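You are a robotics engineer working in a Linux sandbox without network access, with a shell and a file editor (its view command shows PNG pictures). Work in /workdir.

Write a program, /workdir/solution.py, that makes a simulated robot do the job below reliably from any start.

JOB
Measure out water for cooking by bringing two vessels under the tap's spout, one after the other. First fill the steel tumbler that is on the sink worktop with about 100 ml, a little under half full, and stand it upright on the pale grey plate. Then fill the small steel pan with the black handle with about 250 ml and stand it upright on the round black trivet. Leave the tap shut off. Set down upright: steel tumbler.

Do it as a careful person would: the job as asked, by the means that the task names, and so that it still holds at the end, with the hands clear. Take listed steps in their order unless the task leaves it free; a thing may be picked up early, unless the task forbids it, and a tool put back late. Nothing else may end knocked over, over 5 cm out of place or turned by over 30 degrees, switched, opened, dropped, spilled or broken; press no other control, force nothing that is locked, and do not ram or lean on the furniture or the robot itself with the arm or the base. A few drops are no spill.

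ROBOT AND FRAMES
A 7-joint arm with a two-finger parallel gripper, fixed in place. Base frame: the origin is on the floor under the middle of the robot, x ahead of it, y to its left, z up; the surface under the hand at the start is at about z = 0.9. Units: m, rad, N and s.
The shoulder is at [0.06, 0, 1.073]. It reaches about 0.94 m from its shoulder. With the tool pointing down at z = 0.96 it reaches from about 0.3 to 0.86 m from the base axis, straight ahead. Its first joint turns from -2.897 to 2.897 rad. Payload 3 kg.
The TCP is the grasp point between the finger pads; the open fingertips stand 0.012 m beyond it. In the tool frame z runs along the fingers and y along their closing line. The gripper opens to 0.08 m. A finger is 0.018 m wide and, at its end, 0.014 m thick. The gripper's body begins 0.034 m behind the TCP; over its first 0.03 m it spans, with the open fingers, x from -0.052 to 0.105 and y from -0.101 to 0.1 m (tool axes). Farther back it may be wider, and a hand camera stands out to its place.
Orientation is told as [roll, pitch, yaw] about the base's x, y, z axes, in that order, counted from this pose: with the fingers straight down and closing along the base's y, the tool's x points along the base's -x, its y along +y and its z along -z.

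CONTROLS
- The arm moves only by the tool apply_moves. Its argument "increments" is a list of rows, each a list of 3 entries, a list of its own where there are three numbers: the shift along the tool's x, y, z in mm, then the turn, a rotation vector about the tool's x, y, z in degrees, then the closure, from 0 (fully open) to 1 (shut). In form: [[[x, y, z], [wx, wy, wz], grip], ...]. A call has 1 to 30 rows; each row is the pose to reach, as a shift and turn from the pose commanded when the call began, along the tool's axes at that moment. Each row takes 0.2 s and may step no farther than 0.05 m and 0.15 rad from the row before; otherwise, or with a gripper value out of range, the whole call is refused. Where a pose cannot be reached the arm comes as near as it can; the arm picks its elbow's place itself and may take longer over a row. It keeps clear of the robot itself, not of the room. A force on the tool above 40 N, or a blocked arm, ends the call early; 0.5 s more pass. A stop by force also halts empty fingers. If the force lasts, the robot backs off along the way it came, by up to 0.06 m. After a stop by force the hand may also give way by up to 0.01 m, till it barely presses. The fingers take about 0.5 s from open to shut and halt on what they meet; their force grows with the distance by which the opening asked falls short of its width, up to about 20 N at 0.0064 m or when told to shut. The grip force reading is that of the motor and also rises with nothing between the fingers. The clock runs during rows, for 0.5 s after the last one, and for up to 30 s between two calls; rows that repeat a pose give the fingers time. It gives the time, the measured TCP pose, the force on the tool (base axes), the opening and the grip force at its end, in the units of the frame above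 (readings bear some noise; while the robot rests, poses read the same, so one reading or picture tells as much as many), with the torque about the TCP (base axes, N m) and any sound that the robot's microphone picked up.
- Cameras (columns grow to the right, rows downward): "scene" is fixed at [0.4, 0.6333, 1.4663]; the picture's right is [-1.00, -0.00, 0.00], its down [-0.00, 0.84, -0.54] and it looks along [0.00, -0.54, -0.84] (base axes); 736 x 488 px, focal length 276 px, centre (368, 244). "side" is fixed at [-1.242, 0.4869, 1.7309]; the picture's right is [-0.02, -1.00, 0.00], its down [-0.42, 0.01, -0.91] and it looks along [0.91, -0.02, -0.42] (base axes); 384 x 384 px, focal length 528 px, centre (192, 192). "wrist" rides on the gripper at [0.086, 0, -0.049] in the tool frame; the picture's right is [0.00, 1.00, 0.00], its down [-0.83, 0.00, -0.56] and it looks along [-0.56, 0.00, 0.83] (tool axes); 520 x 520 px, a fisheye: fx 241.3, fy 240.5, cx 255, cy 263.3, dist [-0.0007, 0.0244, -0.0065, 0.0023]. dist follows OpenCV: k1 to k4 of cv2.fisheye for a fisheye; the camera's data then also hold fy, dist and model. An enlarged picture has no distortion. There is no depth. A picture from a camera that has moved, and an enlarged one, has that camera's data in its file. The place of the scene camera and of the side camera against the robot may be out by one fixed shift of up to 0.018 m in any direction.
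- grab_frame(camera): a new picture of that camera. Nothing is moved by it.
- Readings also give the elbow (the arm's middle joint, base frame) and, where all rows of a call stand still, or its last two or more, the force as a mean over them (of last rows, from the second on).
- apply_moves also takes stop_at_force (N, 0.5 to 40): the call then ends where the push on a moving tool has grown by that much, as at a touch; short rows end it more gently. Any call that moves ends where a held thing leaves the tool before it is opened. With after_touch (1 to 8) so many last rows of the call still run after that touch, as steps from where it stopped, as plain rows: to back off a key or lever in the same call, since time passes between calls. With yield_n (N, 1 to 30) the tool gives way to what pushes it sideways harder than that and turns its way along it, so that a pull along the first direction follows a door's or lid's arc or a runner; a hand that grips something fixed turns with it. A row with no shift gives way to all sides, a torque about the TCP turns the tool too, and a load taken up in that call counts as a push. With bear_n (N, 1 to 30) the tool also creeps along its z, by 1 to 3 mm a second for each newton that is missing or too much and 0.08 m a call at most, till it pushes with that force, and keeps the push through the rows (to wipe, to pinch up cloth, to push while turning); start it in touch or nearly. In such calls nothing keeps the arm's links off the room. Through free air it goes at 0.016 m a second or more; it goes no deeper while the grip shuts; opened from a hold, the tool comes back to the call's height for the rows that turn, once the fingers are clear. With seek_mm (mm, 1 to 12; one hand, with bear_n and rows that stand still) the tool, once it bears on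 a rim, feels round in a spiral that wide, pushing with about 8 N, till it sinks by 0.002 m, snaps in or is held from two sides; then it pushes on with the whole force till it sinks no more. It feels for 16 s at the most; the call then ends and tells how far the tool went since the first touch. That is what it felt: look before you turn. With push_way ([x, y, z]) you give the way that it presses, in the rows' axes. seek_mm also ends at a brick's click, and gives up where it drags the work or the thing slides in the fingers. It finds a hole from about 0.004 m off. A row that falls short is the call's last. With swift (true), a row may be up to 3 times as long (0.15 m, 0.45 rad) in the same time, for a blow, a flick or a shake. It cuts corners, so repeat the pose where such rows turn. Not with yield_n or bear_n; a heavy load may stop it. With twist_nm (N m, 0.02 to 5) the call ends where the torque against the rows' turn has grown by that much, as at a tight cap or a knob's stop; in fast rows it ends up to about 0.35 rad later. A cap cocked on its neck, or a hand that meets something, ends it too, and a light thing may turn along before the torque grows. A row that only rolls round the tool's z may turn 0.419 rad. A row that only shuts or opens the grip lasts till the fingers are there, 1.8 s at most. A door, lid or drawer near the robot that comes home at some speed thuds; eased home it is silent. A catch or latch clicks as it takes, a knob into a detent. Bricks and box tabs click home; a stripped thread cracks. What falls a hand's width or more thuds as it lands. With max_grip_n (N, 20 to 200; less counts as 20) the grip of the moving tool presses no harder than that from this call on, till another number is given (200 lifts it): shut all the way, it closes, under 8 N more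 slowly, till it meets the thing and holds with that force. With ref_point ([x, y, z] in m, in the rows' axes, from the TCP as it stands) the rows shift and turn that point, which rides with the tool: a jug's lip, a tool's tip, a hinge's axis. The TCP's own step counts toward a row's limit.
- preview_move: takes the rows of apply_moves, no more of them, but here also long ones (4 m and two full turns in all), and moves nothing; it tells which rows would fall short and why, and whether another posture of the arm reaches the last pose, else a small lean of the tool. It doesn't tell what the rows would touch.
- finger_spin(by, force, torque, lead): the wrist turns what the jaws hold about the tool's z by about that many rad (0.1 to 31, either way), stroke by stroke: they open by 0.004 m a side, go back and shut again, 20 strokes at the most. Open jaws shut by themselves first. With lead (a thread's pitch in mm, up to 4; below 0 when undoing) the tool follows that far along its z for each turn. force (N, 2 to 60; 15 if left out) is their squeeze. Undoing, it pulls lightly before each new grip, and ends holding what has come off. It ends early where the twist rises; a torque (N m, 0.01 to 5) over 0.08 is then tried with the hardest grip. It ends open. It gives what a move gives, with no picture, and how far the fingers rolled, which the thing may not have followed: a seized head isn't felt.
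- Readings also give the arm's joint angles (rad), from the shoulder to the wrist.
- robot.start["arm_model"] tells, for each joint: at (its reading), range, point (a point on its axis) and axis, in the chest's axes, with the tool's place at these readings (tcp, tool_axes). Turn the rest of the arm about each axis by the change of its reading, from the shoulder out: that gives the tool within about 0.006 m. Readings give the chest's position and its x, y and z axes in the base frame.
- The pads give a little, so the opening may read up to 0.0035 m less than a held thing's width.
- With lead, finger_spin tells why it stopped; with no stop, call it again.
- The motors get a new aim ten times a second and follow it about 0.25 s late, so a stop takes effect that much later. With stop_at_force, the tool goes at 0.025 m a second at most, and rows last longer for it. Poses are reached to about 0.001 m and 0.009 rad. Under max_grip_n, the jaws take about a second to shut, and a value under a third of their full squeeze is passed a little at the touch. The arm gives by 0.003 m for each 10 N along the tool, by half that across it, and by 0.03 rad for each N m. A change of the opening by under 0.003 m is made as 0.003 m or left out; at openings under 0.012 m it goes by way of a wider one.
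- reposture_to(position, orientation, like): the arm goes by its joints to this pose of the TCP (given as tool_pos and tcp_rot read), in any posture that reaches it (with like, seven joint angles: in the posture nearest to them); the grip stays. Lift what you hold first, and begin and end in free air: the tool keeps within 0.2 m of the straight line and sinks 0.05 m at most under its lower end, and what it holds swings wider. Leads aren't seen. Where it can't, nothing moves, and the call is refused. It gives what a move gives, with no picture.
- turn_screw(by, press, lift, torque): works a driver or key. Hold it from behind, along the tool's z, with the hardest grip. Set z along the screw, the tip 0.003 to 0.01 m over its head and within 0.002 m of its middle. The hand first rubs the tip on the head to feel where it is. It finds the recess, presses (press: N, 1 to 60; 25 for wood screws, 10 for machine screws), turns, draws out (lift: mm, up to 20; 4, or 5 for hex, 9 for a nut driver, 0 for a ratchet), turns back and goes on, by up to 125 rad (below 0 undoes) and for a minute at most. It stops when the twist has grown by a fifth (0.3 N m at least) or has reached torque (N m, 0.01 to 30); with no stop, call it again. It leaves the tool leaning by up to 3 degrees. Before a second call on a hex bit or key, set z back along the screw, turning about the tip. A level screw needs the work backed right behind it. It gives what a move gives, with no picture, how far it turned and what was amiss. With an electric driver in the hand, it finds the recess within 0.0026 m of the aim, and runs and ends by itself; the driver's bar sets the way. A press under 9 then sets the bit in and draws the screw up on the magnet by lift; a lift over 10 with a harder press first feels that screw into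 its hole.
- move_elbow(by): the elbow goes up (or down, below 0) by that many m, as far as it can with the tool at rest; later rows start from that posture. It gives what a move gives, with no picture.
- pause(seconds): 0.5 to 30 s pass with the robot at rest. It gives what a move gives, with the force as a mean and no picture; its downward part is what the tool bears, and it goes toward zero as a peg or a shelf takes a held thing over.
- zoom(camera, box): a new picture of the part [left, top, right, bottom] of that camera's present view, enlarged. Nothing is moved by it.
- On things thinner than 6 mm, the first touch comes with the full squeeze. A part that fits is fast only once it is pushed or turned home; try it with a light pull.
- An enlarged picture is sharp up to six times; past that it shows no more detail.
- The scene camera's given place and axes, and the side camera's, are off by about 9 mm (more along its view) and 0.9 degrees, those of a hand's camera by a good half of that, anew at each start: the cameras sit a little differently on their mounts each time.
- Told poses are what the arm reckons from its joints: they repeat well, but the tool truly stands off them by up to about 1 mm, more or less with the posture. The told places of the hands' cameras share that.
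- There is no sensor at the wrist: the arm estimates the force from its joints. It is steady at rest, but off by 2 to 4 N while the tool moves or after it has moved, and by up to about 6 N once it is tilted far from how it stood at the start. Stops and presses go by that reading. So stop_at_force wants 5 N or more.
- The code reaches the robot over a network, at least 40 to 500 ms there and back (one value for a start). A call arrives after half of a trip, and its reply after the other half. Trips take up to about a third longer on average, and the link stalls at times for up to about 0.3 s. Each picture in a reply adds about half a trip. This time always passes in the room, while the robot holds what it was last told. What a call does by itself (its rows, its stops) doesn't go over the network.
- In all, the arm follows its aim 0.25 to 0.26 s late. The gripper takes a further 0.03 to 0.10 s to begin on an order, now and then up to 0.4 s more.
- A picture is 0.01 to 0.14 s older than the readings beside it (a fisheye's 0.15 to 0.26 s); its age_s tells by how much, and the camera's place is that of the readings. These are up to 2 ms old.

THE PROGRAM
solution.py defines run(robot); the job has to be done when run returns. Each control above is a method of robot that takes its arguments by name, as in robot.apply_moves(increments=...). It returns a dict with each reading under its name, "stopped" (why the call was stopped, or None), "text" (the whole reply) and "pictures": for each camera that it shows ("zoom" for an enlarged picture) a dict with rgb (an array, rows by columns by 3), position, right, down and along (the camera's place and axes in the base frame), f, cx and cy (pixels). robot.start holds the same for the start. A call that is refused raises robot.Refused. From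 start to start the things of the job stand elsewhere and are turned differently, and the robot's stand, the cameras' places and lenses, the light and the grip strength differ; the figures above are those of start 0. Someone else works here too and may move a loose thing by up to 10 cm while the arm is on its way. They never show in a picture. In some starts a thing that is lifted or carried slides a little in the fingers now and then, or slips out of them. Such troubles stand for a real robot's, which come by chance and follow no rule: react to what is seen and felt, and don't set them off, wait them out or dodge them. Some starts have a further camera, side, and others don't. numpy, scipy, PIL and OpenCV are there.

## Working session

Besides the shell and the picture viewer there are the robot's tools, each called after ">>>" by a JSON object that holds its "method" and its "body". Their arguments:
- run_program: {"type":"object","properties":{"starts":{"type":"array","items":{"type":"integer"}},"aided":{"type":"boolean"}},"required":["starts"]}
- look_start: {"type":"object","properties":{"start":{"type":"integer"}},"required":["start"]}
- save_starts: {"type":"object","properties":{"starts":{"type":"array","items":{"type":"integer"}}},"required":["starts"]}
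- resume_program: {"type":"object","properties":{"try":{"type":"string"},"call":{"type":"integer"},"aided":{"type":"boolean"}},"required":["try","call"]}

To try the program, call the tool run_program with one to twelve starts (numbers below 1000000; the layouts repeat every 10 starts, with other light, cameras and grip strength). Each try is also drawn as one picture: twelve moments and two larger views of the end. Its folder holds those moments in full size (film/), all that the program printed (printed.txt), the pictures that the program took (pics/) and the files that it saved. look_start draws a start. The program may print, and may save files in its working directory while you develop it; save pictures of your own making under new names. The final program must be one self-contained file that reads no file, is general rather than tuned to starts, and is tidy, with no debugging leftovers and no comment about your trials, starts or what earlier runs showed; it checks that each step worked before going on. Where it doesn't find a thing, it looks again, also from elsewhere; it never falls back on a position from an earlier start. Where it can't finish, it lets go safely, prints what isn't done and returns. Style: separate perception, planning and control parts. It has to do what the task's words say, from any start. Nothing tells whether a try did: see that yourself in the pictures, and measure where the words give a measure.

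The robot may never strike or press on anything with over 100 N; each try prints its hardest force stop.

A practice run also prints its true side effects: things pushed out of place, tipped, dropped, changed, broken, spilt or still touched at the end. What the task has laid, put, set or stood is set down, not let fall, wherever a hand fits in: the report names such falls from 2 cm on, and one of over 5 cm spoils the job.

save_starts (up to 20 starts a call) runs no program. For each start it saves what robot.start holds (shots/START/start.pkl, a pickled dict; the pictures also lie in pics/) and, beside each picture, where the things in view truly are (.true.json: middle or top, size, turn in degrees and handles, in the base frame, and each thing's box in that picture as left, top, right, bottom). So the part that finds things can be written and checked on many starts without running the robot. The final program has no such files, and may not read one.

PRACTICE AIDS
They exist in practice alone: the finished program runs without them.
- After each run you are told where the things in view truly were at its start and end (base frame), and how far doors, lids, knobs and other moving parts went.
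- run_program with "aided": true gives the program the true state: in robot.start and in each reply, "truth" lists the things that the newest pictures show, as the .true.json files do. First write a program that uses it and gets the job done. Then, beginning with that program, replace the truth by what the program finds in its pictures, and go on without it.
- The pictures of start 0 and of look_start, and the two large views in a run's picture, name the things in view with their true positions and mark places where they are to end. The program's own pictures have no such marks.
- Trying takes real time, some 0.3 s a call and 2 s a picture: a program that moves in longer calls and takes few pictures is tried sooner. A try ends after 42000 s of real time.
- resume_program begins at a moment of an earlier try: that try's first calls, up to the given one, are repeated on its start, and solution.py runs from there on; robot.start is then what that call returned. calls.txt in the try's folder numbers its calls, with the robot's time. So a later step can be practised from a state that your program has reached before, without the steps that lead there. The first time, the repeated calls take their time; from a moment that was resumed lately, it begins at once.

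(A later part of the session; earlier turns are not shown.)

>>> {"method": "run_program", "body": {"starts": [20,21,22,23,24,25,26,27,28,29], "aided": true}}

```text
start 20: the program ran to its end; ended at 62 s after 30 calls; force stops 0; side effects: none; picture: runs/017_start20/film.png
truly, at the start (base frame, m): steel tumbler middle [0.403, 0.591, 0.947], turned -50.0 degrees; side plate middle [0.218, 0.697, 0.911], turned 38.0 degrees; milk pan middle [0.27, 0.402, 0.949], turned -135.0 degrees; trivet middle [0.062, 0.52, 0.909], turned -58.0 degrees
truly, at the end (base frame, m): steel tumbler middle [0.377, 0.637, 0.947], turned -50.0 degrees; side plate middle [0.218, 0.697, 0.911], turned 38.0 degrees; milk pan middle [0.27, 0.402, 0.949], turned -135.0 degrees; trivet middle [0.062, 0.52, 0.909], turned -58.0 degrees; tap lever middle [0.803, 0.382, 0.972], turned to 0.0 degrees (shut 0.0, open 40.0); tap spout middle [0.706, 0.369, 1.172], turned to 0.0 degrees (shut 0.0, open 60.0); plug middle [0.638, 0.539, 0.916], turned -45.0 degrees; sponge middle [0.554, 0.626, 0.918]
truly, parts that move: tap spout turns from 0 (shut) to 60 (open) degrees: 0 at the start, 0 to 0 on the way, 0 at the end; tap lever turns from 0 (shut) to 40 (open) degrees: 0 at the start, 0 to 0 on the way, 0 at the end
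 0.28, 1.79, -0.56, 0.95, 1.37]  
  #18 apply t 35.9 (47s) p [0.3747, 0.5878, 1.0753] r [0.002, -0.433, 0.096] F [-0.9, -0.1, -2.8] T [-0.13, -0.35, 0.0] w 0.0559 0.0 q [0.9, 0.26, 0.28, 1.79, -0.56, 0.95, 1.37]  
   upright [ 1.16  0.26  0.    1.8  -0.48  0.92  1.32] gap 0.067 dev 0.002
  #19 repos t 37.1 (49s) p [0.3749, 0.5878, 1.0751] r [0.002, -0.433, 0.096] F [-0.6, 0.7, 0.0] T [-0.13, -0.16, -0.16] w 0.0559 0.0 q [1.11, 0.26, 0.05, 1.8, -0.49, 0.93, 1.32] {'position': [0.37513893541981896, 0.5882141284202282, 1.075], 'like': [1.1564918628578682, 0.25523435814923606, 2.642826984708779e-10, 1.7967191973727898, -0.4798946855669484, 0.9228444746819146, 1.3180214300323096], 'orientation': [0.0, -0.4363323129985824, 0.09966030561293726]} 
   plan cost 31.8 clear 0.036 at [29, 0, 36] swivel 0.11 end -0.11 [0.23  0.357 0.949] [225.   0.] [ 1.23 -0.26 -0.11  2.71 -0.04  0.69 -2.77]
  #20 apply t 42.5 (56s) p [0.3066, 0.4462, 1.0765] r [-0.007, -0.003, 1.977] F [1.4, 0.2, 0.7] T [-0.14, 0.03, 0.0] w 0.0559 0.0 q [0.97, -0.12, 0.1, 2.2, 0.01, 1.06, -0.92]  
  #21 apply t 47.0 (62s) p [0.2298, 0.357, 1.0891] r [-0.003, -0.002, -2.354] F [1.8, 1.1, 0.7] T [-0.15, 0.29, -0.18] w 0.0559 0.2 q [1.25, -0.49, -0.11, 2.51, -0.05, 1.12, -2.76]  
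hover_pan
  #22 grab_frame (63s) {'camera': 'wrist'}
  #23 apply t 49.3 (66s) p [0.2297, 0.3567, 0.9989] r [-0.003, -0.002, -2.356] F [0.3, 0.0, 2.2] T [-0.04, -0.12, -0.02] w 0.0559 0.0 q [1.25, -0.37, -0.12, 2.66, -0.05, 0.85, -2.76]  
near_pan
  #24 grab_frame (66s) {'camera': 'wrist'}
  #25 apply t 51.3 (69s) p [0.2293, 0.3563, 1.089] r [0.005, 0.0, -2.356] F [-0.4, 0.8, -0.9] T [-0.02, -0.15, -0.26] w 0.0559 0.0 q [1.24, -0.49, -0.1, 2.51, -0.06, 1.12, -2.75]  
  #26 apply t 52.4 (70s) p [0.2292, 0.3562, 1.0893] r [0.005, 0.0, -2.356] F [-0.4, 0.7, -0.7] T [-0.02, -0.14, -0.26] w 0.0401 0.2 q [1.24, -0.49, -0.1, 2.51, -0.06, 1.12, -2.75]  
   plan cost 48.5 clear 0.018 at [26, 1, 39] swivel 0.59 end -0.35 [0.807 0.378 1.038] [75. 80.] [ 0.56  0.82 -0.35  1.32  1.92  1.12 -2.06]
  #27 apply t 57.3 (77s) p [0.4506, 0.1818, 1.1068] r [0.002, -0.307, 2.4] F [0.3, 1.9, 2.0] T [-0.57, -0.27, -0.02] w 0.0401 0.1 q [0.79, -0.32, -0.42, 2.29, 0.15, 1.29, -2.06]  
  #28 apply t 61.3 (83s) p [0.7918, 0.3215, 1.0497] r [-0.004, -1.395, 1.316] F [-0.5, -1.2, 0.2] T [-0.24, -0.09, -0.14] w 0.0401 0.1 q [0.5, 0.7, -0.35, 1.48, 1.86, 1.19, -2.1]  
lever
  #29 grab_frame (83s) {'camera': 'wrist'}
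  #30 grab_frame (84s) {'camera': 'scene'}

start 21: the program ran to its end; ended at 55 s after 28 calls; force stops 0; side effects: none; picture: runs/017_start21/film.png
truly, at the start (base frame, m): steel tumbler middle [0.646, 0.099, 0.947], turned -148.0 degrees; side plate middle [0.6, 0.33, 0.911], turned -90.0 degrees; milk pan middle [0.425, 0.143, 0.949], turned 180.0 degrees; trivet middle [0.375, 0.385, 0.909], turned -99.0 degrees; washing-up liquid middle [0.79, 0.21, 1.012], turned -90.0 degrees; tap spout middle [0.71, -0.189, 1.172], turned to 0.0 degrees (shut 0.0, open 60.0); sponge middle [0.785, 0.101, 0.918]
truly, at the end (base frame, m): steel tumbler middle [0.646, 0.099, 0.947], turned -148.0 degrees; side plate middle [0.6, 0.33, 0.911], turned -90.0 degrees; milk pan middle [0.425, 0.143, 0.949], turned 180.0 degrees; trivet middle [0.375, 0.385, 0.909], turned -99.0 degrees; tap lever middle [0.788, -0.248, 0.972], turned to 0.0 degrees (shut 0.0, open 40.0); tap spout middle [0.71, -0.189, 1.172], turned to 0.0 degrees (shut 0.0, open 60.0); plug middle [0.782, -0.02, 0.916], turned -90.0 degrees; sponge middle [0.785, 0.101, 0.918]
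truly, parts that move: tap spout turns from 0 (shut) to 60 (open) degrees: 0 at the start, 0 to 0 on the way, 0 at the end; tap lever turns from 0 (shut) to 40 (open) degrees: 0 at the start, 0 to 0 on the way, 0 at the end
swivel 0.16 end -0.12 [0.646 0.096 0.975] [99. 25.] [ 0.16  0.28 -0.12  1.97  0.56  1.02 -2.  ]
  #13 apply t 30.3 (36s) p [0.6497, 0.0715, 1.0741] r [0.007, -0.435, 1.717] F [0.8, 1.1, -0.4] T [-0.19, -0.16, 0.36] w 0.08 0.0 q [0.11, 0.18, -0.13, 1.85, 0.48, 1.24, -1.92]  
hover_steel tumbler
  #14 grab_frame (37s) {'camera': 'wrist'}
  #15 apply t 32.7 (39s) p [0.6503, 0.0717, 0.9749] r [-0.001, -0.44, 1.728] F [-0.2, 1.7, -0.1] T [-0.29, -0.12, -0.1] w 0.08 0.0 q [0.1, 0.29, -0.1, 1.96, 0.55, 1.04, -2.03]  
near_steel tumbler
  #16 grab_frame (39s) {'camera': 'wrist'}
  #17 apply t 34.7 (41s) p [0.65, 0.071, 1.0754] r [-0.002, -0.438, 1.719] F [1.7, 0.0, -2.3] T [-0.02, -0.11, 0.3] w 0.08 0.0 q [0.09, 0.18, -0.11, 1.85, 0.48, 1.23, -1.92]  
  #18 apply t 35.7 (42s) p [0.6501, 0.071, 1.0754] r [-0.002, -0.438, 1.719] F [2.1, 0.2, -2.5] T [-0.03, -0.07, 0.32] w 0.056 0.0 q [0.09, 0.18, -0.11, 1.85, 0.48, 1.23, -1.92]  
   plan cost 14.8 clear 0.036 at [29, 0, 39] swivel 0.10 end 0.05 [0.365 0.14  0.949] [180.   0.] [ 0.39 -0.46  0.05  2.89  0.03  0.71 -2.74]
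  #19 apply t 40.4 (47s) p [0.3651, 0.1392, 1.0881] r [0.004, -0.002, -3.138] F [0.0, 1.7, -0.9] T [-0.06, -0.14, -0.11] w 0.056 0.1 q [0.39, -0.69, 0.03, 2.66, 0.02, 1.18, -2.73]  
hover_pan
  #20 grab_frame (48s) {'camera': 'wrist'}
  #21 apply t 42.7 (50s) p [0.365, 0.1407, 0.9994] r [-0.004, 0.005, -3.14] F [0.8, -0.3, -1.8] T [-0.01, -0.06, -0.13] w 0.056 0.0 q [0.41, -0.58, 0.02, 2.83, 0.02, 0.89, -2.72]  
near_pan
  #22 grab_frame (51s) {'camera': 'wrist'}
  #23 apply t 44.7 (52s) p [0.3653, 0.1397, 1.0889] r [0.004, -0.003, -3.14] F [0.9, 0.5, -1.4] T [-0.2, -0.04, -0.12] w 0.056 0.0 q [0.42, -0.69, 0.01, 2.66, 0.0, 1.18, -2.72]  
  #24 apply t 45.7 (53s) p [0.3652, 0.1398, 1.089] r [0.004, -0.005, -3.14] F [0.9, 0.7, -1.5] T [-0.22, -0.04, -0.12] w 0.04 0.0 q [0.42, -0.69, 0.01, 2.66, 0.0, 1.18, -2.72]  
   plan cost 46.8 clear 0.019 at [26, 1, 39] swivel 0.61 end -0.43 [ 0.788 -0.254  1.038] [35. 70.] [-0.18  0.63 -0.43  1.56  1.69  1.17 -2.05]
  #25 apply t 50.5 (59s) p [0.3724, -0.1473, 1.0957] r [-0.004, -0.468, 1.764] F [1.0, 2.8, -1.6] T [-0.29, -0.13, -0.04] w 0.04 0.0 q [-0.08, -0.5, -0.48, 2.44, 0.14, 1.45, -2.28]  
  #26 apply t 54.1 (62s) p [0.742, -0.2855, 1.0578] r [0.002, -1.22, 0.611] F [0.3, -1.0, -2.0] T [0.54, -0.21, -0.23] w 0.04 0.1 q [-0.24, 0.54, -0.44, 1.66, 1.62, 1.23, -2.06]  
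lever
  #27 grab_frame (63s) {'camera': 'wrist'}
  #28 grab_frame (64s) {'camera': 'scene'}

start 22: the program ran to its end; ended at 53 s after 27 calls; force stops 0; side effects: none; picture: runs/017_start22/film.png
truly, at the start (base frame, m): steel tumbler middle [0.451, 0.516, 0.947], turned -142.0 degrees; side plate middle [0.261, 0.658, 0.911], turned -45.0 degrees; milk pan middle [0.27, 0.402, 0.949], turned -135.0 degrees; trivet middle [0.009, 0.558, 0.909], turned 162.0 degrees
truly, at the end (base frame, m): steel tumbler middle [0.451, 0.516, 0.947], turned -142.0 degrees; side plate middle [0.261, 0.658, 0.911], turned -45.0 degrees; milk pan middle [0.27, 0.402, 0.949], turned -135.0 degrees; trivet middle [0.009, 0.558, 0.909], turned 162.0 degrees; tap lever middle [0.803, 0.382, 0.972], turned to 0.0 degrees (shut 0.0, open 40.0); tap spout middle [0.706, 0.369, 1.172], turned to 0.0 degrees (shut 0.0, open 60.0); plug middle [0.638, 0.539, 0.916], turned -45.0 degrees; sponge middle [0.554, 0.626, 0.918]
truly, parts that move: tap spout turns from 0 (shut) to 60 (open) degrees: 0 at the start, 0 to 0 on the way, 0 at the end; tap lever turns from 0 (shut) to 40 (open) degrees: 0 at the start, 0 to 0 on the way, 0 at the end
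2, 39] swivel 0.08 end 0.04 [0.453 0.514 0.975] [139.  25.] [ 0.78  0.41  0.04  1.78  0.5   1.03 -1.88]
  #12 apply t 29.1 (39s) p [0.4726, 0.4973, 1.0752] r [0.002, -0.433, 2.423] F [1.5, 0.0, 2.4] T [0.07, 0.09, -0.23] w 0.0802 0.1 q [0.71, 0.32, 0.07, 1.66, 0.44, 1.24, -1.81]  
hover_steel tumbler
  #13 grab_frame (40s) {'camera': 'wrist'}
  #14 apply t 31.3 (42s) p [0.4716, 0.4978, 0.975] r [0.002, -0.441, 2.422] F [1.5, -0.8, 2.2] T [0.09, 0.32, 0.0] w 0.0802 0.0 q [0.74, 0.42, 0.04, 1.77, 0.49, 1.05, -1.92]  
near_steel tumbler
  #15 grab_frame (43s) {'camera': 'wrist'}
  #16 apply t 33.2 (44s) p [0.4716, 0.4976, 1.0748] r [0.001, -0.431, 2.421] F [1.0, 0.3, 0.8] T [0.01, 0.15, -0.36] w 0.0802 0.0 q [0.73, 0.32, 0.04, 1.66, 0.44, 1.24, -1.82]  
  #17 apply t 34.1 (45s) p [0.4716, 0.4978, 1.075] r [-0.003, -0.433, 2.424] F [1.6, 0.5, 1.0] T [0.03, 0.12, -0.25] w 0.0559 0.1 q [0.73, 0.32, 0.04, 1.66, 0.44, 1.23, -1.82]  
   plan cost 12.7 clear 0.036 at [29, 0, 39] swivel 0.17 end 0.17 [0.23  0.357 0.949] [225.   0.] [ 0.96 -0.26  0.17  2.71  0.07  0.69 -2.85]
  #18 apply t 39.0 (52s) p [0.2298, 0.3563, 1.0885] r [-0.004, 0.004, -2.354] F [0.5, 1.2, 0.5] T [-0.06, 0.25, -0.22] w 0.0559 0.1 q [0.98, -0.49, 0.13, 2.52, 0.07, 1.11, -2.86]  
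hover_pan
  #19 grab_frame (53s) {'camera': 'wrist'}
  #20 apply t 41.0 (55s) p [0.2294, 0.3569, 0.9984] r [-0.004, 0.004, -2.356] F [2.2, 1.8, 0.6] T [-0.05, 0.33, -0.02] w 0.0559 0.0 q [0.99, -0.37, 0.14, 2.66, 0.07, 0.84, -2.86]  
near_pan
  #21 grab_frame (56s) {'camera': 'wrist'}
  #22 apply t 42.9 (57s) p [0.2296, 0.3571, 1.0894] r [0.005, -0.005, -2.356] F [0.8, -0.1, -0.3] T [0.1, 0.2, -0.16] w 0.0559 0.0 q [0.99, -0.48, 0.13, 2.5, 0.06, 1.12, -2.85]  
  #23 apply t 43.8 (58s) p [0.2297, 0.3572, 1.0894] r [0.005, -0.005, -2.356] F [1.0, 0.0, -0.5] T [0.09, 0.22, -0.16] w 0.0399 0.2 q [0.99, -0.48, 0.13, 2.5, 0.06, 1.12, -2.85]  
   plan cost 42.3 clear 0.019 at [26, 1, 39] swivel 0.38 end -0.26 [0.807 0.378 1.038] [80. 70.] [ 0.48  0.83 -0.26  1.21  1.6   1.08 -1.9 ]
  #24 apply t 48.6 (64s) p [0.4054, 0.2424, 1.0033] r [-0.002, -0.625, 2.384] F [2.2, -1.3, 1.1] T [0.0, 0.39, -0.33] w 0.0399 0.0 q [0.62, -0.14, -0.22, 2.43, 0.58, 1.19, -2.3]  
  #25 apply t 52.4 (67s) p [0.7973, 0.3213, 1.0577] r [0.007, -1.218, 1.389] F [1.1, -5.2, 0.7] T [0.11, 0.27, -0.02] w 0.0399 0.1 q [0.42, 0.71, -0.26, 1.36, 1.56, 1.15, -1.94]  
lever
  #26 grab_frame (68s) {'camera': 'wrist'}
  #27 grab_frame (68s) {'camera': 'scene'}

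start 23: the program ran to its end; ended at 51 s after 27 calls; force stops 0; side effects: none; picture: runs/017_start23/film.png
truly, at the start (base frame, m): steel tumbler middle [0.653, 0.079, 0.947], turned -28.0 degrees; side plate middle [0.6, 0.28, 0.911], turned -90.0 degrees; milk pan middle [0.425, 0.093, 0.949], turned 180.0 degrees; trivet middle [0.386, 0.377, 0.909], turned -3.0 degrees; tap spout middle [0.71, -0.239, 1.172], turned to 0.0 degrees (shut 0.0, open 60.0)
truly, at the end (base frame, m): steel tumbler middle [0.653, 0.079, 0.947], turned -28.0 degrees; side plate middle [0.6, 0.28, 0.911], turned -90.0 degrees; milk pan middle [0.425, 0.093, 0.949], turned 180.0 degrees; trivet middle [0.386, 0.377, 0.909], turned -3.0 degrees; tap lever middle [0.788, -0.298, 0.972], turned to 0.0 degrees (shut 0.0, open 40.0); tap spout middle [0.71, -0.239, 1.172], turned to 0.0 degrees (shut 0.0, open 60.0); plug middle [0.782, -0.07, 0.916], turned -90.0 degrees; sponge middle [0.785, 0.05, 0.918]
truly, parts that move: tap spout turns from 0 (shut) to 60 (open) degrees: 0 at the start, 0 to 0 on the way, 0 at the end; tap lever turns from 0 (shut) to 40 (open) degrees: 0 at the start, 0 to 0 on the way, 0 at the end
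0.026 at [29, 2, 39] swivel 0.14 end -0.10 [0.653 0.076 0.975] [97. 25.] [ 0.11  0.29 -0.1   1.96  0.55  1.02 -2.  ]
  #12 apply t 27.8 (35s) p [0.6567, 0.0515, 1.0762] r [-0.002, -0.44, 1.697] F [1.2, -0.2, 0.6] T [0.15, 0.01, -0.2] w 0.08 0.0 q [0.07, 0.19, -0.12, 1.83, 0.48, 1.24, -1.93]  
hover_steel tumbler
  #13 grab_frame (36s) {'camera': 'wrist'}
  #14 apply t 30.0 (37s) p [0.6567, 0.0509, 0.9746] r [0.002, -0.435, 1.688] F [-1.0, -0.3, 1.5] T [0.02, -0.02, -0.17] w 0.08 0.1 q [0.07, 0.3, -0.1, 1.94, 0.54, 1.04, -2.02]  
near_steel tumbler
  #15 grab_frame (38s) {'camera': 'wrist'}
  #16 apply t 31.9 (40s) p [0.6555, 0.0512, 1.0748] r [0.002, -0.433, 1.686] F [0.9, 0.4, 1.1] T [0.04, -0.04, -0.18] w 0.08 0.1 q [0.06, 0.18, -0.1, 1.84, 0.48, 1.23, -1.92]  
  #17 apply t 32.6 (41s) p [0.6554, 0.0512, 1.0748] r [0.002, -0.433, 1.686] F [0.9, 0.6, 1.3] T [0.01, -0.04, -0.18] w 0.056 0.0 q [0.06, 0.18, -0.1, 1.84, 0.48, 1.23, -1.92]  
   plan cost 18.5 clear 0.036 at [29, 0, 39] swivel 0.10 end -0.00 [0.365 0.09  0.949] [180.   0.] [ 0.29 -0.53 -0.    2.94 -0.    0.73 -2.85]
  #18 apply t 37.2 (46s) p [0.3653, 0.089, 1.0881] r [-0.005, 0.002, -3.136] F [0.9, 0.5, 2.1] T [0.02, 0.05, -0.25] w 0.056 0.0 q [0.3, -0.76, -0.01, 2.71, -0.0, 1.19, -2.86]  
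hover_pan
  #19 grab_frame (47s) {'camera': 'wrist'}
  #20 apply t 39.2 (49s) p [0.3646, 0.09, 0.9996] r [0.002, -0.003, -3.138] F [0.3, -1.0, 2.8] T [0.24, 0.05, -0.07] w 0.056 0.1 q [0.31, -0.65, -0.02, 2.87, -0.02, 0.92, -2.84]  
near_pan
  #21 grab_frame (49s) {'camera': 'wrist'}
  #22 apply t 41.1 (51s) p [0.3643, 0.0899, 1.0892] r [0.005, 0.005, 3.136] F [0.5, -0.3, 1.8] T [0.13, 0.08, -0.26] w 0.056 0.0 q [0.3, -0.76, -0.01, 2.71, -0.02, 1.2, -2.84]  
  #23 apply t 42.0 (52s) p [0.3643, 0.09, 1.0892] r [0.005, 0.005, 3.136] F [0.4, -0.5, 1.7] T [0.14, 0.08, -0.26] w 0.04 0.0 q [0.3, -0.76, -0.01, 2.7, -0.02, 1.2, -2.84]  
   plan cost 45.6 clear 0.018 at [26, 1, 39] swivel 0.58 end -0.36 [ 0.788 -0.304  1.038] [30. 80.] [-0.31  0.69 -0.36  1.52  1.86  1.23 -2.14]
  #24 apply t 46.9 (58s) p [0.4256, -0.2345, 1.0522] r [-0.004, -0.386, 1.681] F [0.1, 1.3, 2.9] T [-0.23, 0.02, -0.17] w 0.04 0.1 q [-0.16, -0.18, -0.5, 2.28, 0.2, 1.3, -2.4]  
  #25 apply t 50.8 (61s) p [0.7369, -0.3341, 1.047] r [0.042, -1.391, 0.478] F [1.7, -1.6, 0.5] T [-0.03, 0.2, 0.15] w 0.04 0.1 q [-0.38, 0.6, -0.37, 1.64, 1.8, 1.29, -2.16]  
lever
  #26 grab_frame (62s) {'camera': 'wrist'}
  #27 grab_frame (62s) {'camera': 'scene'}

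start 24: the program ran to its end; ended at 65 s after 28 calls; force stops 0; side effects: none; picture: runs/017_start24/film.png
truly, at the start (base frame, m): steel tumbler middle [0.342, 0.62, 0.947], turned 131.0 degrees; side plate middle [0.212, 0.733, 0.911], turned -46.0 degrees; milk pan middle [0.235, 0.437, 0.949], turned -135.0 degrees; trivet middle [0.017, 0.591, 0.909], turned -130.0 degrees; tap spout middle [0.671, 0.404, 1.172], turned to 0.0 degrees (shut 0.0, open 60.0)
truly, at the end (base frame, m): steel tumbler middle [0.342, 0.62, 0.947], turned 131.0 degrees; side plate middle [0.212, 0.733, 0.911], turned -46.0 degrees; milk pan middle [0.235, 0.437, 0.949], turned -135.0 degrees; trivet middle [0.017, 0.591, 0.909], turned -130.0 degrees; tap lever middle [0.768, 0.417, 0.972], turned to 0.0 degrees (shut 0.0, open 40.0); tap spout middle [0.671, 0.404, 1.172], turned to 0.0 degrees (shut 0.0, open 60.0); plug middle [0.603, 0.574, 0.916], turned -45.0 degrees; sponge middle [0.519, 0.662, 0.918]
truly, parts that move: tap spout turns from 0 (shut) to 60 (open) degrees: 0 at the start, 0 to 0 on the way, 0 at the end; tap lever turns from 0 (shut) to 40 (open) degrees: 0 at the start, 0 to 0 on the way, 0 at the end
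0.002, -0.438, -0.33] F [2.2, -0.5, 1.0] T [0.12, 0.26, 0.15] w 0.08 0.0 q [1.14, 0.43, 0.2, 1.51, -0.54, 1.3, 1.82]  
hover_steel tumbler
  #13 grab_frame (39s) {'camera': 'wrist'}
  #14 apply t 33.7 (41s) p [0.3148, 0.629, 0.9743] r [0.002, -0.438, -0.33] F [4.4, -2.9, 1.4] T [0.21, 0.5, 0.15] w 0.08 0.0 q [1.14, 0.52, 0.18, 1.62, -0.59, 1.11, 1.92]  
near_steel tumbler
  #15 grab_frame (42s) {'camera': 'wrist'}
  #16 apply t 36.2 (44s) p [0.3159, 0.6291, 1.0765] r [-0.007, -0.433, -0.325] F [1.4, -0.8, 0.1] T [0.0, 0.15, 0.1] w 0.08 0.1 q [1.14, 0.43, 0.2, 1.49, -0.53, 1.31, 1.81]  
  #17 apply t 37.4 (45s) p [0.3159, 0.6291, 1.0762] r [-0.007, -0.434, -0.325] F [1.5, -1.0, 0.2] T [0.02, 0.16, 0.1] w 0.056 0.1 q [1.14, 0.43, 0.2, 1.49, -0.53, 1.31, 1.81]  
   plan cost 36.8 clear 0.036 at [29, 0, 39] swivel 0.27 end -0.03 [0.195 0.393 0.949] [225.   0.] [ 1.27 -0.2  -0.03  2.65 -0.01  0.69 -2.68]
  #18 apply t 43.4 (54s) p [0.2798, 0.4446, 1.1753] r [0.005, -0.035, 1.775] F [2.5, -1.7, -0.6] T [0.03, 0.18, 0.01] w 0.056 0.0 q [0.9, -0.23, 0.18, 2.05, 0.07, 1.29, -0.72]  
  #19 apply t 48.2 (58s) p [0.1948, 0.393, 1.0889] r [0.004, 0.002, -2.353] F [0.9, 0.3, 0.9] T [0.0, 0.04, -0.09] w 0.056 0.1 q [1.3, -0.42, -0.05, 2.46, -0.03, 1.1, -2.66]  
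hover_pan
  #20 grab_frame (59s) {'camera': 'wrist'}
  #21 apply t 50.9 (61s) p [0.1944, 0.3923, 0.9991] r [0.004, 0.004, -2.355] F [1.0, 0.5, -0.1] T [-0.09, 0.04, 0.13] w 0.056 0.0 q [1.29, -0.3, -0.05, 2.6, -0.03, 0.84, -2.67]  
near_pan
  #22 grab_frame (62s) {'camera': 'wrist'}
  #23 apply t 53.4 (64s) p [0.1957, 0.3923, 1.0888] r [-0.005, 0.001, -2.355] F [1.5, -0.8, 0.0] T [0.16, 0.06, 0.02] w 0.056 0.0 q [1.29, -0.42, -0.05, 2.46, -0.02, 1.1, -2.68]  
  #24 apply t 54.6 (65s) p [0.1959, 0.3923, 1.0887] r [-0.005, 0.002, -2.363] F [1.3, -0.7, -0.1] T [0.14, 0.04, 0.0] w 0.04 0.0 q [1.29, -0.42, -0.05, 2.46, -0.02, 1.1, -2.67]  
   plan cost 45.0 clear 0.019 at [26, 1, 39] swivel 0.52 end -0.33 [0.772 0.413 1.038] [80. 70.] [ 0.61  0.76 -0.33  1.35  1.69  1.05 -1.95]
  #25 apply t 59.5 (71s) p [0.4117, 0.2147, 1.116] r [0.003, -0.221, 2.384] F [1.4, 0.4, -0.8] T [-0.03, 0.15, -0.11] w 0.04 0.1 q [0.83, -0.43, -0.33, 2.37, 0.08, 1.25, -1.88]  
  #26 apply t 64.1 (75s) p [0.7622, 0.3572, 1.0599] r [-0.003, -1.224, 1.398] F [3.1, 0.1, 0.7] T [-0.27, 0.41, 0.25] w 0.04 0.2 q [0.57, 0.63, -0.35, 1.49, 1.65, 1.12, -1.99]  
lever
  #27 grab_frame (76s) {'camera': 'wrist'}
  #28 grab_frame (77s) {'camera': 'scene'}

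start 25: the program ran to its end; ended at 53 s after 27 calls; force stops 0; side effects: none; picture: runs/017_start25/film.png
truly, at the start (base frame, m): steel tumbler middle [0.433, 0.595, 0.947], turned 133.0 degrees; side plate middle [0.262, 0.658, 0.911], turned -45.0 degrees; milk pan middle [0.27, 0.402, 0.949], turned -135.0 degrees; trivet middle [0.003, 0.535, 0.909], turned 32.0 degrees; tap spout middle [0.706, 0.369, 1.172], turned to 0.0 degrees (shut 0.0, open 60.0)
truly, at the end (base frame, m): steel tumbler middle [0.399, 0.631, 0.947], turned 133.0 degrees; side plate middle [0.262, 0.658, 0.911], turned -45.0 degrees; milk pan middle [0.27, 0.402, 0.949], turned -135.0 degrees; trivet middle [0.003, 0.535, 0.909], turned 32.0 degrees; tap lever middle [0.803, 0.382, 0.972], turned to 0.0 degrees (shut 0.0, open 40.0); tap spout middle [0.706, 0.369, 1.172], turned to 0.0 degrees (shut 0.0, open 60.0); plug middle [0.638, 0.539, 0.916], turned -45.0 degrees; sponge middle [0.555, 0.626, 0.918]
truly, parts that move: tap spout turns from 0 (shut) to 60 (open) degrees: 0 at the start, 0 to 0 on the way, 0 at the end; tap lever turns from 0 (shut) to 40 (open) degrees: 0 at the start, 0 to 0 on the way, 0 at the end
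  0.48  0.66 -1.2 ]
  #12 apply t 28.4 (36s) p [0.4392, 0.5674, 1.0764] r [-0.002, -0.441, 1.819] F [1.2, -0.2, 0.2] T [-0.13, -0.05, 0.0] w 0.08 0.1 q [0.83, 0.28, 0.1, 1.78, 0.43, 0.84, -1.15]  
hover_steel tumbler
  #13 grab_frame (37s) {'camera': 'wrist'}
  #14 apply t 30.8 (40s) p [0.44, 0.5684, 0.9743] r [0.0, -0.434, 1.812] F [-0.9, 0.5, -0.1] T [-0.14, -0.09, 0.13] w 0.08 0.0 q [0.85, 0.4, 0.09, 1.87, 0.5, 0.65, -1.24]  
      TRUE steel tumbler [0.399, 0.631, 0.947] tilt 0 yaw 133.0 now None in tool [-0.053  0.025  0.054]
near_steel tumbler
  #15 grab_frame (41s) {'camera': 'wrist'}
  #16 apply t 32.8 (43s) p [0.44, 0.5673, 1.076] r [0.0, -0.434, 1.812] F [0.6, 2.0, 0.4] T [-0.43, -0.04, 0.01] w 0.08 0.0 q [0.84, 0.28, 0.08, 1.78, 0.42, 0.85, -1.13]  
  #17 apply t 33.7 (44s) p [0.44, 0.5673, 1.075] r [0.0, -0.434, 1.812] F [-1.5, 1.9, 0.1] T [-0.46, -0.25, -0.07] w 0.056 0.0 q [0.84, 0.28, 0.08, 1.78, 0.42, 0.84, -1.14]  
   plan cost 15.0 clear 0.036 at [29, 0, 39] swivel 0.14 end 0.09 [0.23  0.357 0.949] [225.   0.] [ 1.04 -0.26  0.09  2.71  0.04  0.69 -2.83]
  #18 apply t 39.6 (54s) p [0.2294, 0.3567, 1.0883] r [-0.007, 0.0, -2.351] F [0.2, 1.0, 1.5] T [-0.12, -0.08, 0.15] w 0.056 0.1 q [1.07, -0.49, 0.05, 2.52, 0.03, 1.11, -2.83]  
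hover_pan
  #19 grab_frame (55s) {'camera': 'wrist'}
  #20 apply t 41.7 (57s) p [0.2298, 0.3565, 0.9986] r [0.002, -0.003, -2.361] F [0.0, -0.2, 0.8] T [-0.1, -0.15, 0.02] w 0.056 0.1 q [1.07, -0.36, 0.06, 2.66, 0.03, 0.85, -2.82]  
near_pan
  #21 grab_frame (58s) {'camera': 'wrist'}
  #22 apply t 43.6 (60s) p [0.2297, 0.3563, 1.09] r [-0.002, 0.004, -2.356] F [2.1, 2.6, 2.4] T [-0.43, 0.11, -0.19] w 0.056 0.0 q [1.07, -0.49, 0.05, 2.52, 0.02, 1.11, -2.82]  
  #23 apply t 44.6 (62s) p [0.2296, 0.3563, 1.09] r [-0.002, 0.004, -2.356] F [2.0, 2.5, 2.5] T [-0.43, 0.11, -0.19] w 0.04 0.2 q [1.07, -0.49, 0.05, 2.51, 0.02, 1.11, -2.82]  
   plan cost 45.0 clear 0.018 at [26, 1, 39] swivel 0.49 end -0.30 [0.807 0.378 1.038] [75. 80.] [ 0.52  0.81 -0.3   1.31  1.89  1.1  -2.06]
  #24 apply t 49.4 (69s) p [0.3798, 0.2052, 1.1446] r [0.002, -0.567, 2.414] F [-0.3, -0.4, 1.5] T [-0.23, -0.18, -0.02] w 0.04 0.1 q [0.66, -0.43, -0.3, 2.33, 0.39, 1.49, -2.09]  
  #25 apply t 53.2 (74s) p [0.7917, 0.3212, 1.0483] r [-0.004, -1.393, 1.316] F [-1.4, -0.1, 1.5] T [-0.39, -0.21, 0.32] w 0.04 0.0 q [0.46, 0.69, -0.3, 1.48, 1.83, 1.17, -2.11]  
lever
  #26 grab_frame (75s) {'camera': 'wrist'}
  #27 grab_frame (75s) {'camera': 'scene'}

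start 26: the program ran to its end; ended at 55 s after 26 calls; force stops 0; side effects: none; picture: runs/017_start26/film.png
truly, at the start (base frame, m): steel tumbler middle [0.481, 0.621, 0.947], turned 46.0 degrees; side plate middle [0.291, 0.719, 0.911], turned 145.0 degrees; milk pan middle [0.305, 0.437, 0.949], turned -135.0 degrees; trivet middle [0.069, 0.554, 0.909], turned -48.0 degrees; tap spout middle [0.741, 0.404, 1.172], turned to 0.0 degrees (shut 0.0, open 60.0)
truly, at the end (base frame, m): steel tumbler middle [0.481, 0.621, 0.947], turned 46.0 degrees; side plate middle [0.291, 0.719, 0.911], turned 145.0 degrees; milk pan middle [0.305, 0.437, 0.949], turned -135.0 degrees; trivet middle [0.069, 0.554, 0.909], turned -48.0 degrees; tap lever middle [0.839, 0.417, 0.972], turned to 0.0 degrees (shut 0.0, open 40.0); tap spout middle [0.741, 0.404, 1.172], turned to 0.0 degrees (shut 0.0, open 60.0); plug middle [0.673, 0.574, 0.916], turned -45.0 degrees; sponge middle [0.59, 0.662, 0.918]
truly, parts that move: tap spout turns from 0 (shut) to 60 (open) degrees: 0 at the start, 0 to 0 on the way, 0 at the end; tap lever turns from 0 (shut) to 40 (open) degrees: 0 at the start, 0 to 0 on the way, 0 at the end
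 2, 29] swivel 0.19 end 0.02 [0.481 0.618 0.975] [92. 25.] [ 0.92  0.56  0.02  1.63  0.43  0.65 -0.98]
  #11 apply t 27.8 (38s) p [0.4831, 0.5926, 1.0759] r [-0.002, -0.44, 1.609] F [0.8, 0.0, -0.8] T [0.05, 0.0, 0.13] w 0.0799 0.0 q [0.94, 0.39, -0.04, 1.63, 0.41, 0.82, -0.94]  
hover_steel tumbler
  #12 grab_frame (39s) {'camera': 'wrist'}
  #13 apply t 30.4 (41s) p [0.4819, 0.5931, 0.9749] r [0.0, -0.438, 1.607] F [-0.7, -0.3, 0.0] T [0.03, -0.09, -0.03] w 0.0799 0.0 q [0.91, 0.5, 0.01, 1.72, 0.47, 0.62, -1.03]  
near_steel tumbler
  #14 grab_frame (42s) {'camera': 'wrist'}
  #15 apply t 32.5 (44s) p [0.4817, 0.5927, 1.0751] r [0.0, -0.438, 1.607] F [0.6, -0.9, -1.5] T [0.12, -0.06, 0.05] w 0.0799 0.1 q [0.95, 0.39, -0.05, 1.63, 0.41, 0.82, -0.94]  
  #16 apply t 33.6 (45s) p [0.4816, 0.5928, 1.0751] r [0.0, -0.438, 1.609] F [0.6, -0.8, -1.5] T [0.13, -0.06, 0.06] w 0.0559 0.0 q [0.95, 0.39, -0.05, 1.63, 0.41, 0.82, -0.94]  
   plan cost 15.3 clear 0.036 at [29, 0, 39] swivel 0.08 end 0.07 [0.265 0.393 0.949] [225.   0.] [ 1.02 -0.12  0.07  2.56  0.01  0.7  -2.85]
  #17 apply t 39.9 (53s) p [0.2657, 0.392, 1.0896] r [-0.002, -0.002, -2.351] F [-1.9, 0.0, -0.7] T [-0.01, -0.23, 0.05] w 0.0559 0.0 q [1.03, -0.33, 0.06, 2.38, 0.02, 1.1, -2.86]  
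hover_pan
  #18 grab_frame (54s) {'camera': 'wrist'}
  #19 apply t 42.2 (56s) p [0.265, 0.3931, 0.9992] r [-0.002, -0.002, -2.353] F [0.5, -0.6, -0.9] T [0.04, 0.12, 0.07] w 0.0559 0.0 q [1.02, -0.22, 0.06, 2.51, 0.02, 0.85, -2.86]  
near_pan
  #20 grab_frame (57s) {'camera': 'wrist'}
  #21 apply t 44.4 (58s) p [0.2644, 0.3922, 1.0889] r [0.007, 0.002, -2.362] F [-1.7, -0.3, -1.4] T [-0.01, -0.17, 0.04] w 0.0559 0.2 q [1.02, -0.33, 0.07, 2.38, 0.02, 1.09, -2.84]  
  #22 apply t 45.5 (59s) p [0.2644, 0.3922, 1.0892] r [0.007, 0.002, -2.362] F [-1.7, -0.2, -1.4] T [-0.02, -0.17, 0.05] w 0.04 0.1 q [1.02, -0.33, 0.07, 2.38, 0.02, 1.1, -2.84]  
   plan cost 42.9 clear 0.018 at [26, 1, 39] swivel 0.36 end -0.08 [0.843 0.413 1.038] [75. 80.] [ 0.4   0.99 -0.08  0.97  1.7   0.96 -1.93]
  #23 apply t 50.4 (64s) p [0.5471, 0.198, 1.0821] r [0.004, -0.328, 2.316] F [0.4, -0.5, -0.6] T [0.08, 0.06, 0.0] w 0.04 0.0 q [0.58, 0.01, -0.3, 2.01, 0.31, 1.28, -2.14]  
  #24 apply t 54.4 (68s) p [0.8273, 0.3567, 1.0485] r [0.012, -1.398, 1.299] F [2.3, 0.0, -1.7] T [0.19, -0.06, 0.08] w 0.04 0.0 q [0.32, 0.83, -0.05, 1.23, 1.7, 1.03, -2.03]  
lever
  #25 grab_frame (69s) {'camera': 'wrist'}
  #26 grab_frame (70s) {'camera': 'scene'}

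start 27: the program ran to its end; ended at 49 s after 27 calls; force stops 0; side effects: none; picture: runs/017_start27/film.png
truly, at the start (base frame, m): steel tumbler middle [0.694, 0.105, 0.947], turned 179.0 degrees; side plate middle [0.578, 0.341, 0.911], turned -65.0 degrees; milk pan middle [0.49, 0.086, 0.949], turned 5.0 degrees; trivet middle [0.336, 0.377, 0.909], turned 2.0 degrees; mixer lid middle [0.69, 0.63, 1.262], turned -90.0 degrees; mixer jar middle [0.69, 0.605, 1.153], turned -90.0 degrees
truly, at the end (base frame, m): steel tumbler middle [0.694, 0.105, 0.947], turned 179.0 degrees; side plate middle [0.578, 0.341, 0.911], turned -65.0 degrees; milk pan middle [0.49, 0.086, 0.949], turned 5.0 degrees; trivet middle [0.336, 0.377, 0.909], turned 2.0 degrees; tap lever middle [0.788, -0.298, 0.972], turned to 0.0 degrees (shut 0.0, open 40.0); tap spout middle [0.71, -0.239, 1.172], turned to 0.0 degrees (shut 0.0, open 60.0); plug middle [0.782, -0.07, 0.916], turned -90.0 degrees; sponge middle [0.785, 0.051, 0.918]
truly, parts that move: tap spout turns from 0 (shut) to 60 (open) degrees: 0 at the start, 0 to 0 on the way, 0 at the end; tap lever turns from 0 (shut) to 40 (open) degrees: 0 at the start, 0 to 0 on the way, 0 at the end
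3916037, -0.031135777000135954, 1.2394249194683495, 0.35293475451191825], 'orientation': [0.0, -0.08726646259971647, -0.5759586531581284]} 
   plan cost 140.7 clear 0.005 at [26, 1, 25] swivel 0.08 end 0.07 [0.691 0.104 0.975] [29. 25.] [ 0.1   0.25  0.07  2.14  0.36  0.35 -0.65]
  #13 apply t 28.7 (35s) p [0.6704, 0.0913, 1.0755] r [0.002, -0.436, 0.492] F [-0.4, 0.3, -1.5] T [-0.08, -0.21, 0.09] w 0.0801 0.1 q [0.09, 0.04, 0.04, 2.15, 0.28, 0.56, -0.57]  
hover_steel tumbler
  #14 grab_frame (36s) {'camera': 'wrist'}
  #15 apply t 31.1 (38s) p [0.6694, 0.091, 0.975] r [0.002, -0.437, 0.501] F [-1.6, 0.4, 0.7] T [-0.3, -0.28, 0.24] w 0.0801 0.0 q [0.08, 0.19, 0.08, 2.22, 0.4, 0.34, -0.7]  
near_steel tumbler
  #16 grab_frame (39s) {'camera': 'wrist'}
  #17 apply t 33.0 (41s) p [0.6688, 0.0916, 1.0752] r [0.002, -0.437, 0.501] F [-1.9, 0.6, -1.7] T [-0.32, -0.37, 0.09] w 0.0801 0.0 q [0.08, 0.04, 0.05, 2.15, 0.29, 0.56, -0.58]  
  #18 apply t 34.0 (42s) p [0.6691, 0.0919, 1.0747] r [-0.003, -0.438, 0.503] F [-1.5, 0.4, -0.8] T [-0.35, -0.29, 0.13] w 0.0559 0.0 q [0.09, 0.04, 0.05, 2.15, 0.28, 0.56, -0.58]  
   plan cost 9.1 clear 0.036 at [29, 0, 36] swivel 0.12 end 0.12 [0.55  0.094 0.949] [5. 0.] [ 0.07  0.03  0.12  2.38 -0.01  0.73  0.11]
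  #19 apply t 37.4 (46s) p [0.5502, 0.0947, 1.0888] r [-0.003, -0.002, 0.082] F [-0.2, -1.5, -1.0] T [0.12, -0.21, 0.15] w 0.0559 0.0 q [0.08, -0.16, 0.11, 2.2, 0.02, 1.09, 0.1]  
hover_pan
  #20 grab_frame (46s) {'camera': 'wrist'}
  #21 apply t 39.6 (48s) p [0.5504, 0.0938, 0.9985] r [-0.003, -0.002, 0.091] F [-1.8, 2.1, -0.5] T [-0.44, -0.24, 0.31] w 0.0559 0.1 q [0.08, -0.05, 0.11, 2.33, 0.0, 0.86, 0.1]  
near_pan
  #22 grab_frame (49s) {'camera': 'wrist'}
  #23 apply t 41.5 (51s) p [0.5499, 0.0939, 1.0895] r [0.0, 0.002, 0.085] F [-1.9, -0.6, -0.1] T [-0.18, -0.46, 0.2] w 0.0559 0.1 q [0.08, -0.16, 0.11, 2.2, 0.02, 1.1, 0.09]  
  #24 apply t 42.6 (52s) p [0.5499, 0.0939, 1.0893] r [0.0, 0.002, 0.085] F [-2.1, -0.3, -0.2] T [-0.21, -0.48, 0.2] w 0.0399 0.0 q [0.08, -0.16, 0.11, 2.2, 0.02, 1.1, 0.09]  
   plan cost 55.1 clear 0.019 at [26, 1, 39] swivel 0.60 end -0.37 [ 0.788 -0.304  1.038] [35. 70.] [-0.31  0.71 -0.37  1.43  1.64  1.21 -2.01]
  #25 apply t 49.0 (59s) p [0.7421, -0.3368, 1.0573] r [0.005, -1.223, 0.602] F [-0.1, 4.4, -0.8] T [-0.28, -0.12, -0.18] w 0.0399 0.1 q [-0.39, 0.62, -0.36, 1.52, 1.57, 1.27, -2.03]  
lever
  #26 grab_frame (60s) {'camera': 'wrist'}
  #27 grab_frame (61s) {'camera': 'scene'}

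start 28: the program ran to its end; ended at 56 s after 26 calls; force stops 0; side effects: none; picture: runs/017_start28/film.png
truly, at the start (base frame, m): steel tumbler middle [0.45, 0.646, 0.947], turned 96.0 degrees; side plate middle [0.262, 0.728, 0.911], turned -45.0 degrees; milk pan middle [0.27, 0.473, 0.949], turned -135.0 degrees; trivet middle [0.021, 0.61, 0.909], turned -122.0 degrees; tap spout middle [0.706, 0.44, 1.172], turned to 0.0 degrees (shut 0.0, open 60.0)
truly, at the end (base frame, m): steel tumbler middle [0.45, 0.646, 0.947], turned 96.0 degrees; side plate middle [0.262, 0.728, 0.911], turned -45.0 degrees; milk pan middle [0.314, 0.522, 0.949], turned -138.0 degrees; trivet middle [0.021, 0.61, 0.909], turned -122.0 degrees; tap lever middle [0.803, 0.452, 0.972], turned to 0.0 degrees (shut 0.0, open 40.0); tap spout middle [0.706, 0.44, 1.172], turned to 0.0 degrees (shut 0.0, open 60.0); plug middle [0.638, 0.609, 0.916], turned -45.0 degrees; sponge middle [0.555, 0.697, 0.918]
truly, parts that move: tap spout turns from 0 (shut) to 60 (open) degrees: 0 at the start, 0 to 0 on the way, 0 at the end; tap lever turns from 0 (shut) to 40 (open) degrees: 0 at the start, 0 to 0 on the way, 0 at the end
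0.14  1.61  0.33  0.64 -0.92]
  #11 apply t 28.0 (39s) p [0.452, 0.6185, 1.0742] r [0.002, -0.434, 1.66] F [0.6, -1.1, 0.3] T [0.19, -0.12, 0.11] w 0.08 0.0 q [0.87, 0.41, 0.11, 1.61, 0.32, 0.81, -0.89]  
hover_steel tumbler
  #12 grab_frame (40s) {'camera': 'wrist'}
  #13 apply t 30.6 (42s) p [0.4536, 0.6178, 0.9751] r [0.002, -0.436, 1.658] F [0.7, 0.1, 1.4] T [0.01, 0.1, 0.0] w 0.08 0.2 q [0.84, 0.52, 0.14, 1.7, 0.36, 0.61, -0.96]  
near_steel tumbler
  #14 grab_frame (43s) {'camera': 'wrist'}
  #15 apply t 32.8 (45s) p [0.4521, 0.6178, 1.0748] r [0.002, -0.436, 1.658] F [-0.2, -1.1, 0.5] T [0.11, -0.21, -0.14] w 0.08 0.2 q [0.87, 0.4, 0.1, 1.61, 0.33, 0.81, -0.89]  
  #16 apply t 33.9 (46s) p [0.452, 0.6179, 1.0747] r [0.002, -0.436, 1.658] F [-0.1, -1.1, 0.5] T [0.12, -0.22, -0.14] w 0.056 0.0 q [0.87, 0.4, 0.1, 1.62, 0.33, 0.81, -0.89]  
   plan cost 15.3 clear 0.036 at [29, 0, 39] swivel 0.18 end 0.18 [0.23  0.428 0.949] [225.   0.] [ 1.01 -0.07  0.18  2.51  0.02  0.71 -2.75]
  #17 apply t 40.1 (54s) p [0.2295, 0.4274, 1.0879] r [0.0, 0.002, -2.355] F [0.7, -1.0, 0.7] T [0.19, 0.04, -0.15] w 0.056 0.1 q [0.99, -0.28, 0.19, 2.33, 0.06, 1.09, -2.78]  
hover_pan
  #18 grab_frame (55s) {'camera': 'wrist'}
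  #19 apply t 42.5 (57s) p [0.2303, 0.4273, 0.9989] r [0.0, 0.002, -2.356] F [-0.5, -1.2, 0.8] T [0.17, -0.01, -0.07] w 0.056 0.1 q [0.98, -0.17, 0.21, 2.46, 0.04, 0.85, -2.77]  
      TRUE milk pan [0.314, 0.522, 0.949] tilt 0 yaw -138.0 now None in tool [ 0.126 -0.008  0.05 ]
near_pan
  #20 grab_frame (59s) {'camera': 'wrist'}
  #21 apply t 44.6 (61s) p [0.23, 0.4279, 1.0896] r [0.0, 0.002, -2.356] F [-0.7, -0.5, -1.0] T [0.16, -0.26, -0.1] w 0.056 0.1 q [0.99, -0.28, 0.2, 2.33, 0.06, 1.09, -2.78]  
  #22 apply t 45.8 (63s) p [0.23, 0.4279, 1.0893] r [0.0, 0.002, -2.356] F [-0.7, -0.6, -1.0] T [0.16, -0.26, -0.09] w 0.04 0.0 q [0.99, -0.28, 0.2, 2.33, 0.06, 1.09, -2.78]  
   plan cost 41.4 clear 0.018 at [26, 1, 39] swivel 0.23 end -0.04 [0.807 0.449 1.038] [75. 80.] [ 0.44  0.9  -0.04  1.13  1.75  0.9  -2.02]
  #23 apply t 50.8 (71s) p [0.4403, 0.2738, 1.1106] r [0.002, -0.37, 2.389] F [0.9, -0.6, 1.3] T [-0.04, 0.06, -0.04] w 0.04 0.1 q [0.61, -0.2, -0.11, 2.19, 0.34, 1.29, -2.01]  
  #24 apply t 55.4 (77s) p [0.7911, 0.3927, 1.0475] r [0.023, -1.395, 1.284] F [2.6, -0.5, 0.9] T [0.28, -0.01, 0.37] w 0.04 0.0 q [0.39, 0.74, -0.05, 1.36, 1.76, 0.97, -2.09]  
lever
  #25 grab_frame (78s) {'camera': 'wrist'}
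  #26 grab_frame (79s) {'camera': 'scene'}

start 29: the program ran to its end; ended at 59 s after 28 calls; force stops 0; side effects: none; picture: runs/017_start29/film.png
truly, at the start (base frame, m): steel tumbler middle [0.67, 0.102, 0.947], turned -151.0 degrees; side plate middle [0.604, 0.333, 0.911], turned -91.0 degrees; milk pan middle [0.425, 0.093, 0.949], turned 180.0 degrees; trivet middle [0.376, 0.336, 0.909], turned 78.0 degrees; tap spout middle [0.71, -0.239, 1.172], turned to 0.0 degrees (shut 0.0, open 60.0)
truly, at the end (base frame, m): steel tumbler middle [0.67, 0.102, 0.947], turned -151.0 degrees; side plate middle [0.604, 0.333, 0.911], turned -91.0 degrees; milk pan middle [0.425, 0.093, 0.949], turned 180.0 degrees; trivet middle [0.376, 0.336, 0.909], turned 78.0 degrees; tap lever middle [0.788, -0.298, 0.972], turned to 0.0 degrees (shut 0.0, open 40.0); tap spout middle [0.71, -0.239, 1.172], turned to 0.0 degrees (shut 0.0, open 60.0); plug middle [0.782, -0.07, 0.916], turned -90.0 degrees; sponge middle [0.785, 0.051, 0.918]
truly, parts that move: tap spout turns from 0 (shut) to 60 (open) degrees: 0 at the start, 0 to 0 on the way, 0 at the end; tap lever turns from 0 (shut) to 40 (open) degrees: 0 at the start, 0 to 0 on the way, 0 at the end
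ivel 0.12 end -0.06 [0.668 0.099 0.975] [59. 25.] [ 0.18  0.23 -0.06  2.11  0.63  0.62 -1.39]
  #13 apply t 31.5 (39s) p [0.6553, 0.0774, 1.075] r [-0.006, -0.431, 1.024] F [-0.4, -0.7, -1.7] T [0.13, -0.14, -0.02] w 0.0799 0.1 q [0.16, 0.04, -0.1, 2.08, 0.49, 0.82, -1.27]  
hover_steel tumbler
  #14 grab_frame (40s) {'camera': 'wrist'}
  #15 apply t 34.3 (42s) p [0.6549, 0.0784, 0.9743] r [0.005, -0.44, 1.016] F [1.8, -1.5, -0.7] T [0.02, 0.17, 0.22] w 0.0799 0.2 q [0.14, 0.19, -0.06, 2.16, 0.65, 0.63, -1.44]  
near_steel tumbler
  #16 grab_frame (43s) {'camera': 'wrist'}
  #17 apply t 36.7 (45s) p [0.6554, 0.0776, 1.0757] r [0.005, -0.44, 1.026] F [1.3, -1.3, -0.4] T [0.09, 0.11, 0.2] w 0.0799 0.1 q [0.14, 0.05, -0.09, 2.08, 0.51, 0.83, -1.28]  
  #18 apply t 37.9 (46s) p [0.6554, 0.0777, 1.0756] r [0.005, -0.44, 1.026] F [1.7, -1.4, -0.6] T [0.1, 0.14, 0.23] w 0.0562 0.0 q [0.14, 0.05, -0.09, 2.08, 0.51, 0.83, -1.28]  
   plan cost 20.3 clear 0.036 at [29, 0, 39] swivel 0.08 end -0.08 [0.365 0.09  0.949] [180.   0.] [ 0.35 -0.53 -0.08  2.94 -0.06  0.73 -2.81]
  #19 apply t 43.8 (52s) p [0.3655, 0.0897, 1.0885] r [0.005, 0.002, 3.141] F [-0.8, -1.9, -0.5] T [0.05, 0.02, 0.09] w 0.0562 0.1 q [0.37, -0.76, -0.07, 2.7, -0.06, 1.2, -2.8]  
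hover_pan
  #20 grab_frame (53s) {'camera': 'wrist'}
  #21 apply t 46.4 (55s) p [0.3647, 0.0907, 0.9986] r [0.002, -0.002, -3.14] F [0.3, 0.9, 0.9] T [-0.07, 0.14, 0.06] w 0.0562 0.1 q [0.38, -0.65, -0.1, 2.87, -0.08, 0.92, -2.8]  
near_pan
  #22 grab_frame (56s) {'camera': 'wrist'}
  #23 apply t 48.8 (58s) p [0.3646, 0.0889, 1.0894] r [0.002, 0.0, -3.138] F [-1.3, -1.9, -4.0] T [0.31, -0.01, 0.15] w 0.0562 0.0 q [0.37, -0.76, -0.08, 2.7, -0.06, 1.2, -2.81]  
  #24 apply t 49.9 (59s) p [0.3647, 0.089, 1.0892] r [0.002, -0.002, -3.138] F [-1.1, -1.7, -3.9] T [0.28, -0.01, 0.14] w 0.04 0.0 q [0.37, -0.76, -0.08, 2.7, -0.06, 1.2, -2.81]  
   plan cost 48.3 clear 0.018 at [26, 1, 39] swivel 0.62 end -0.38 [ 0.788 -0.304  1.038] [30. 75.] [-0.28  0.68 -0.38  1.51  1.78  1.17 -2.08]
  #25 apply t 54.8 (64s) p [0.4369, -0.2236, 1.0565] r [-0.003, -0.311, 1.635] F [1.2, -2.2, 0.0] T [0.15, 0.27, -0.05] w 0.04 0.1 q [-0.1, -0.23, -0.51, 2.31, 0.14, 1.22, -2.28]  
  #26 apply t 58.5 (67s) p [0.7377, -0.3328, 1.0529] r [0.028, -1.305, 0.499] F [-0.8, -2.3, -1.6] T [0.02, -0.09, 0.42] w 0.04 0.1 q [-0.35, 0.58, -0.39, 1.62, 1.72, 1.24, -2.1]  
lever
  #27 grab_frame (68s) {'camera': 'wrist'}
  #28 grab_frame (69s) {'camera': 'scene'}
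```

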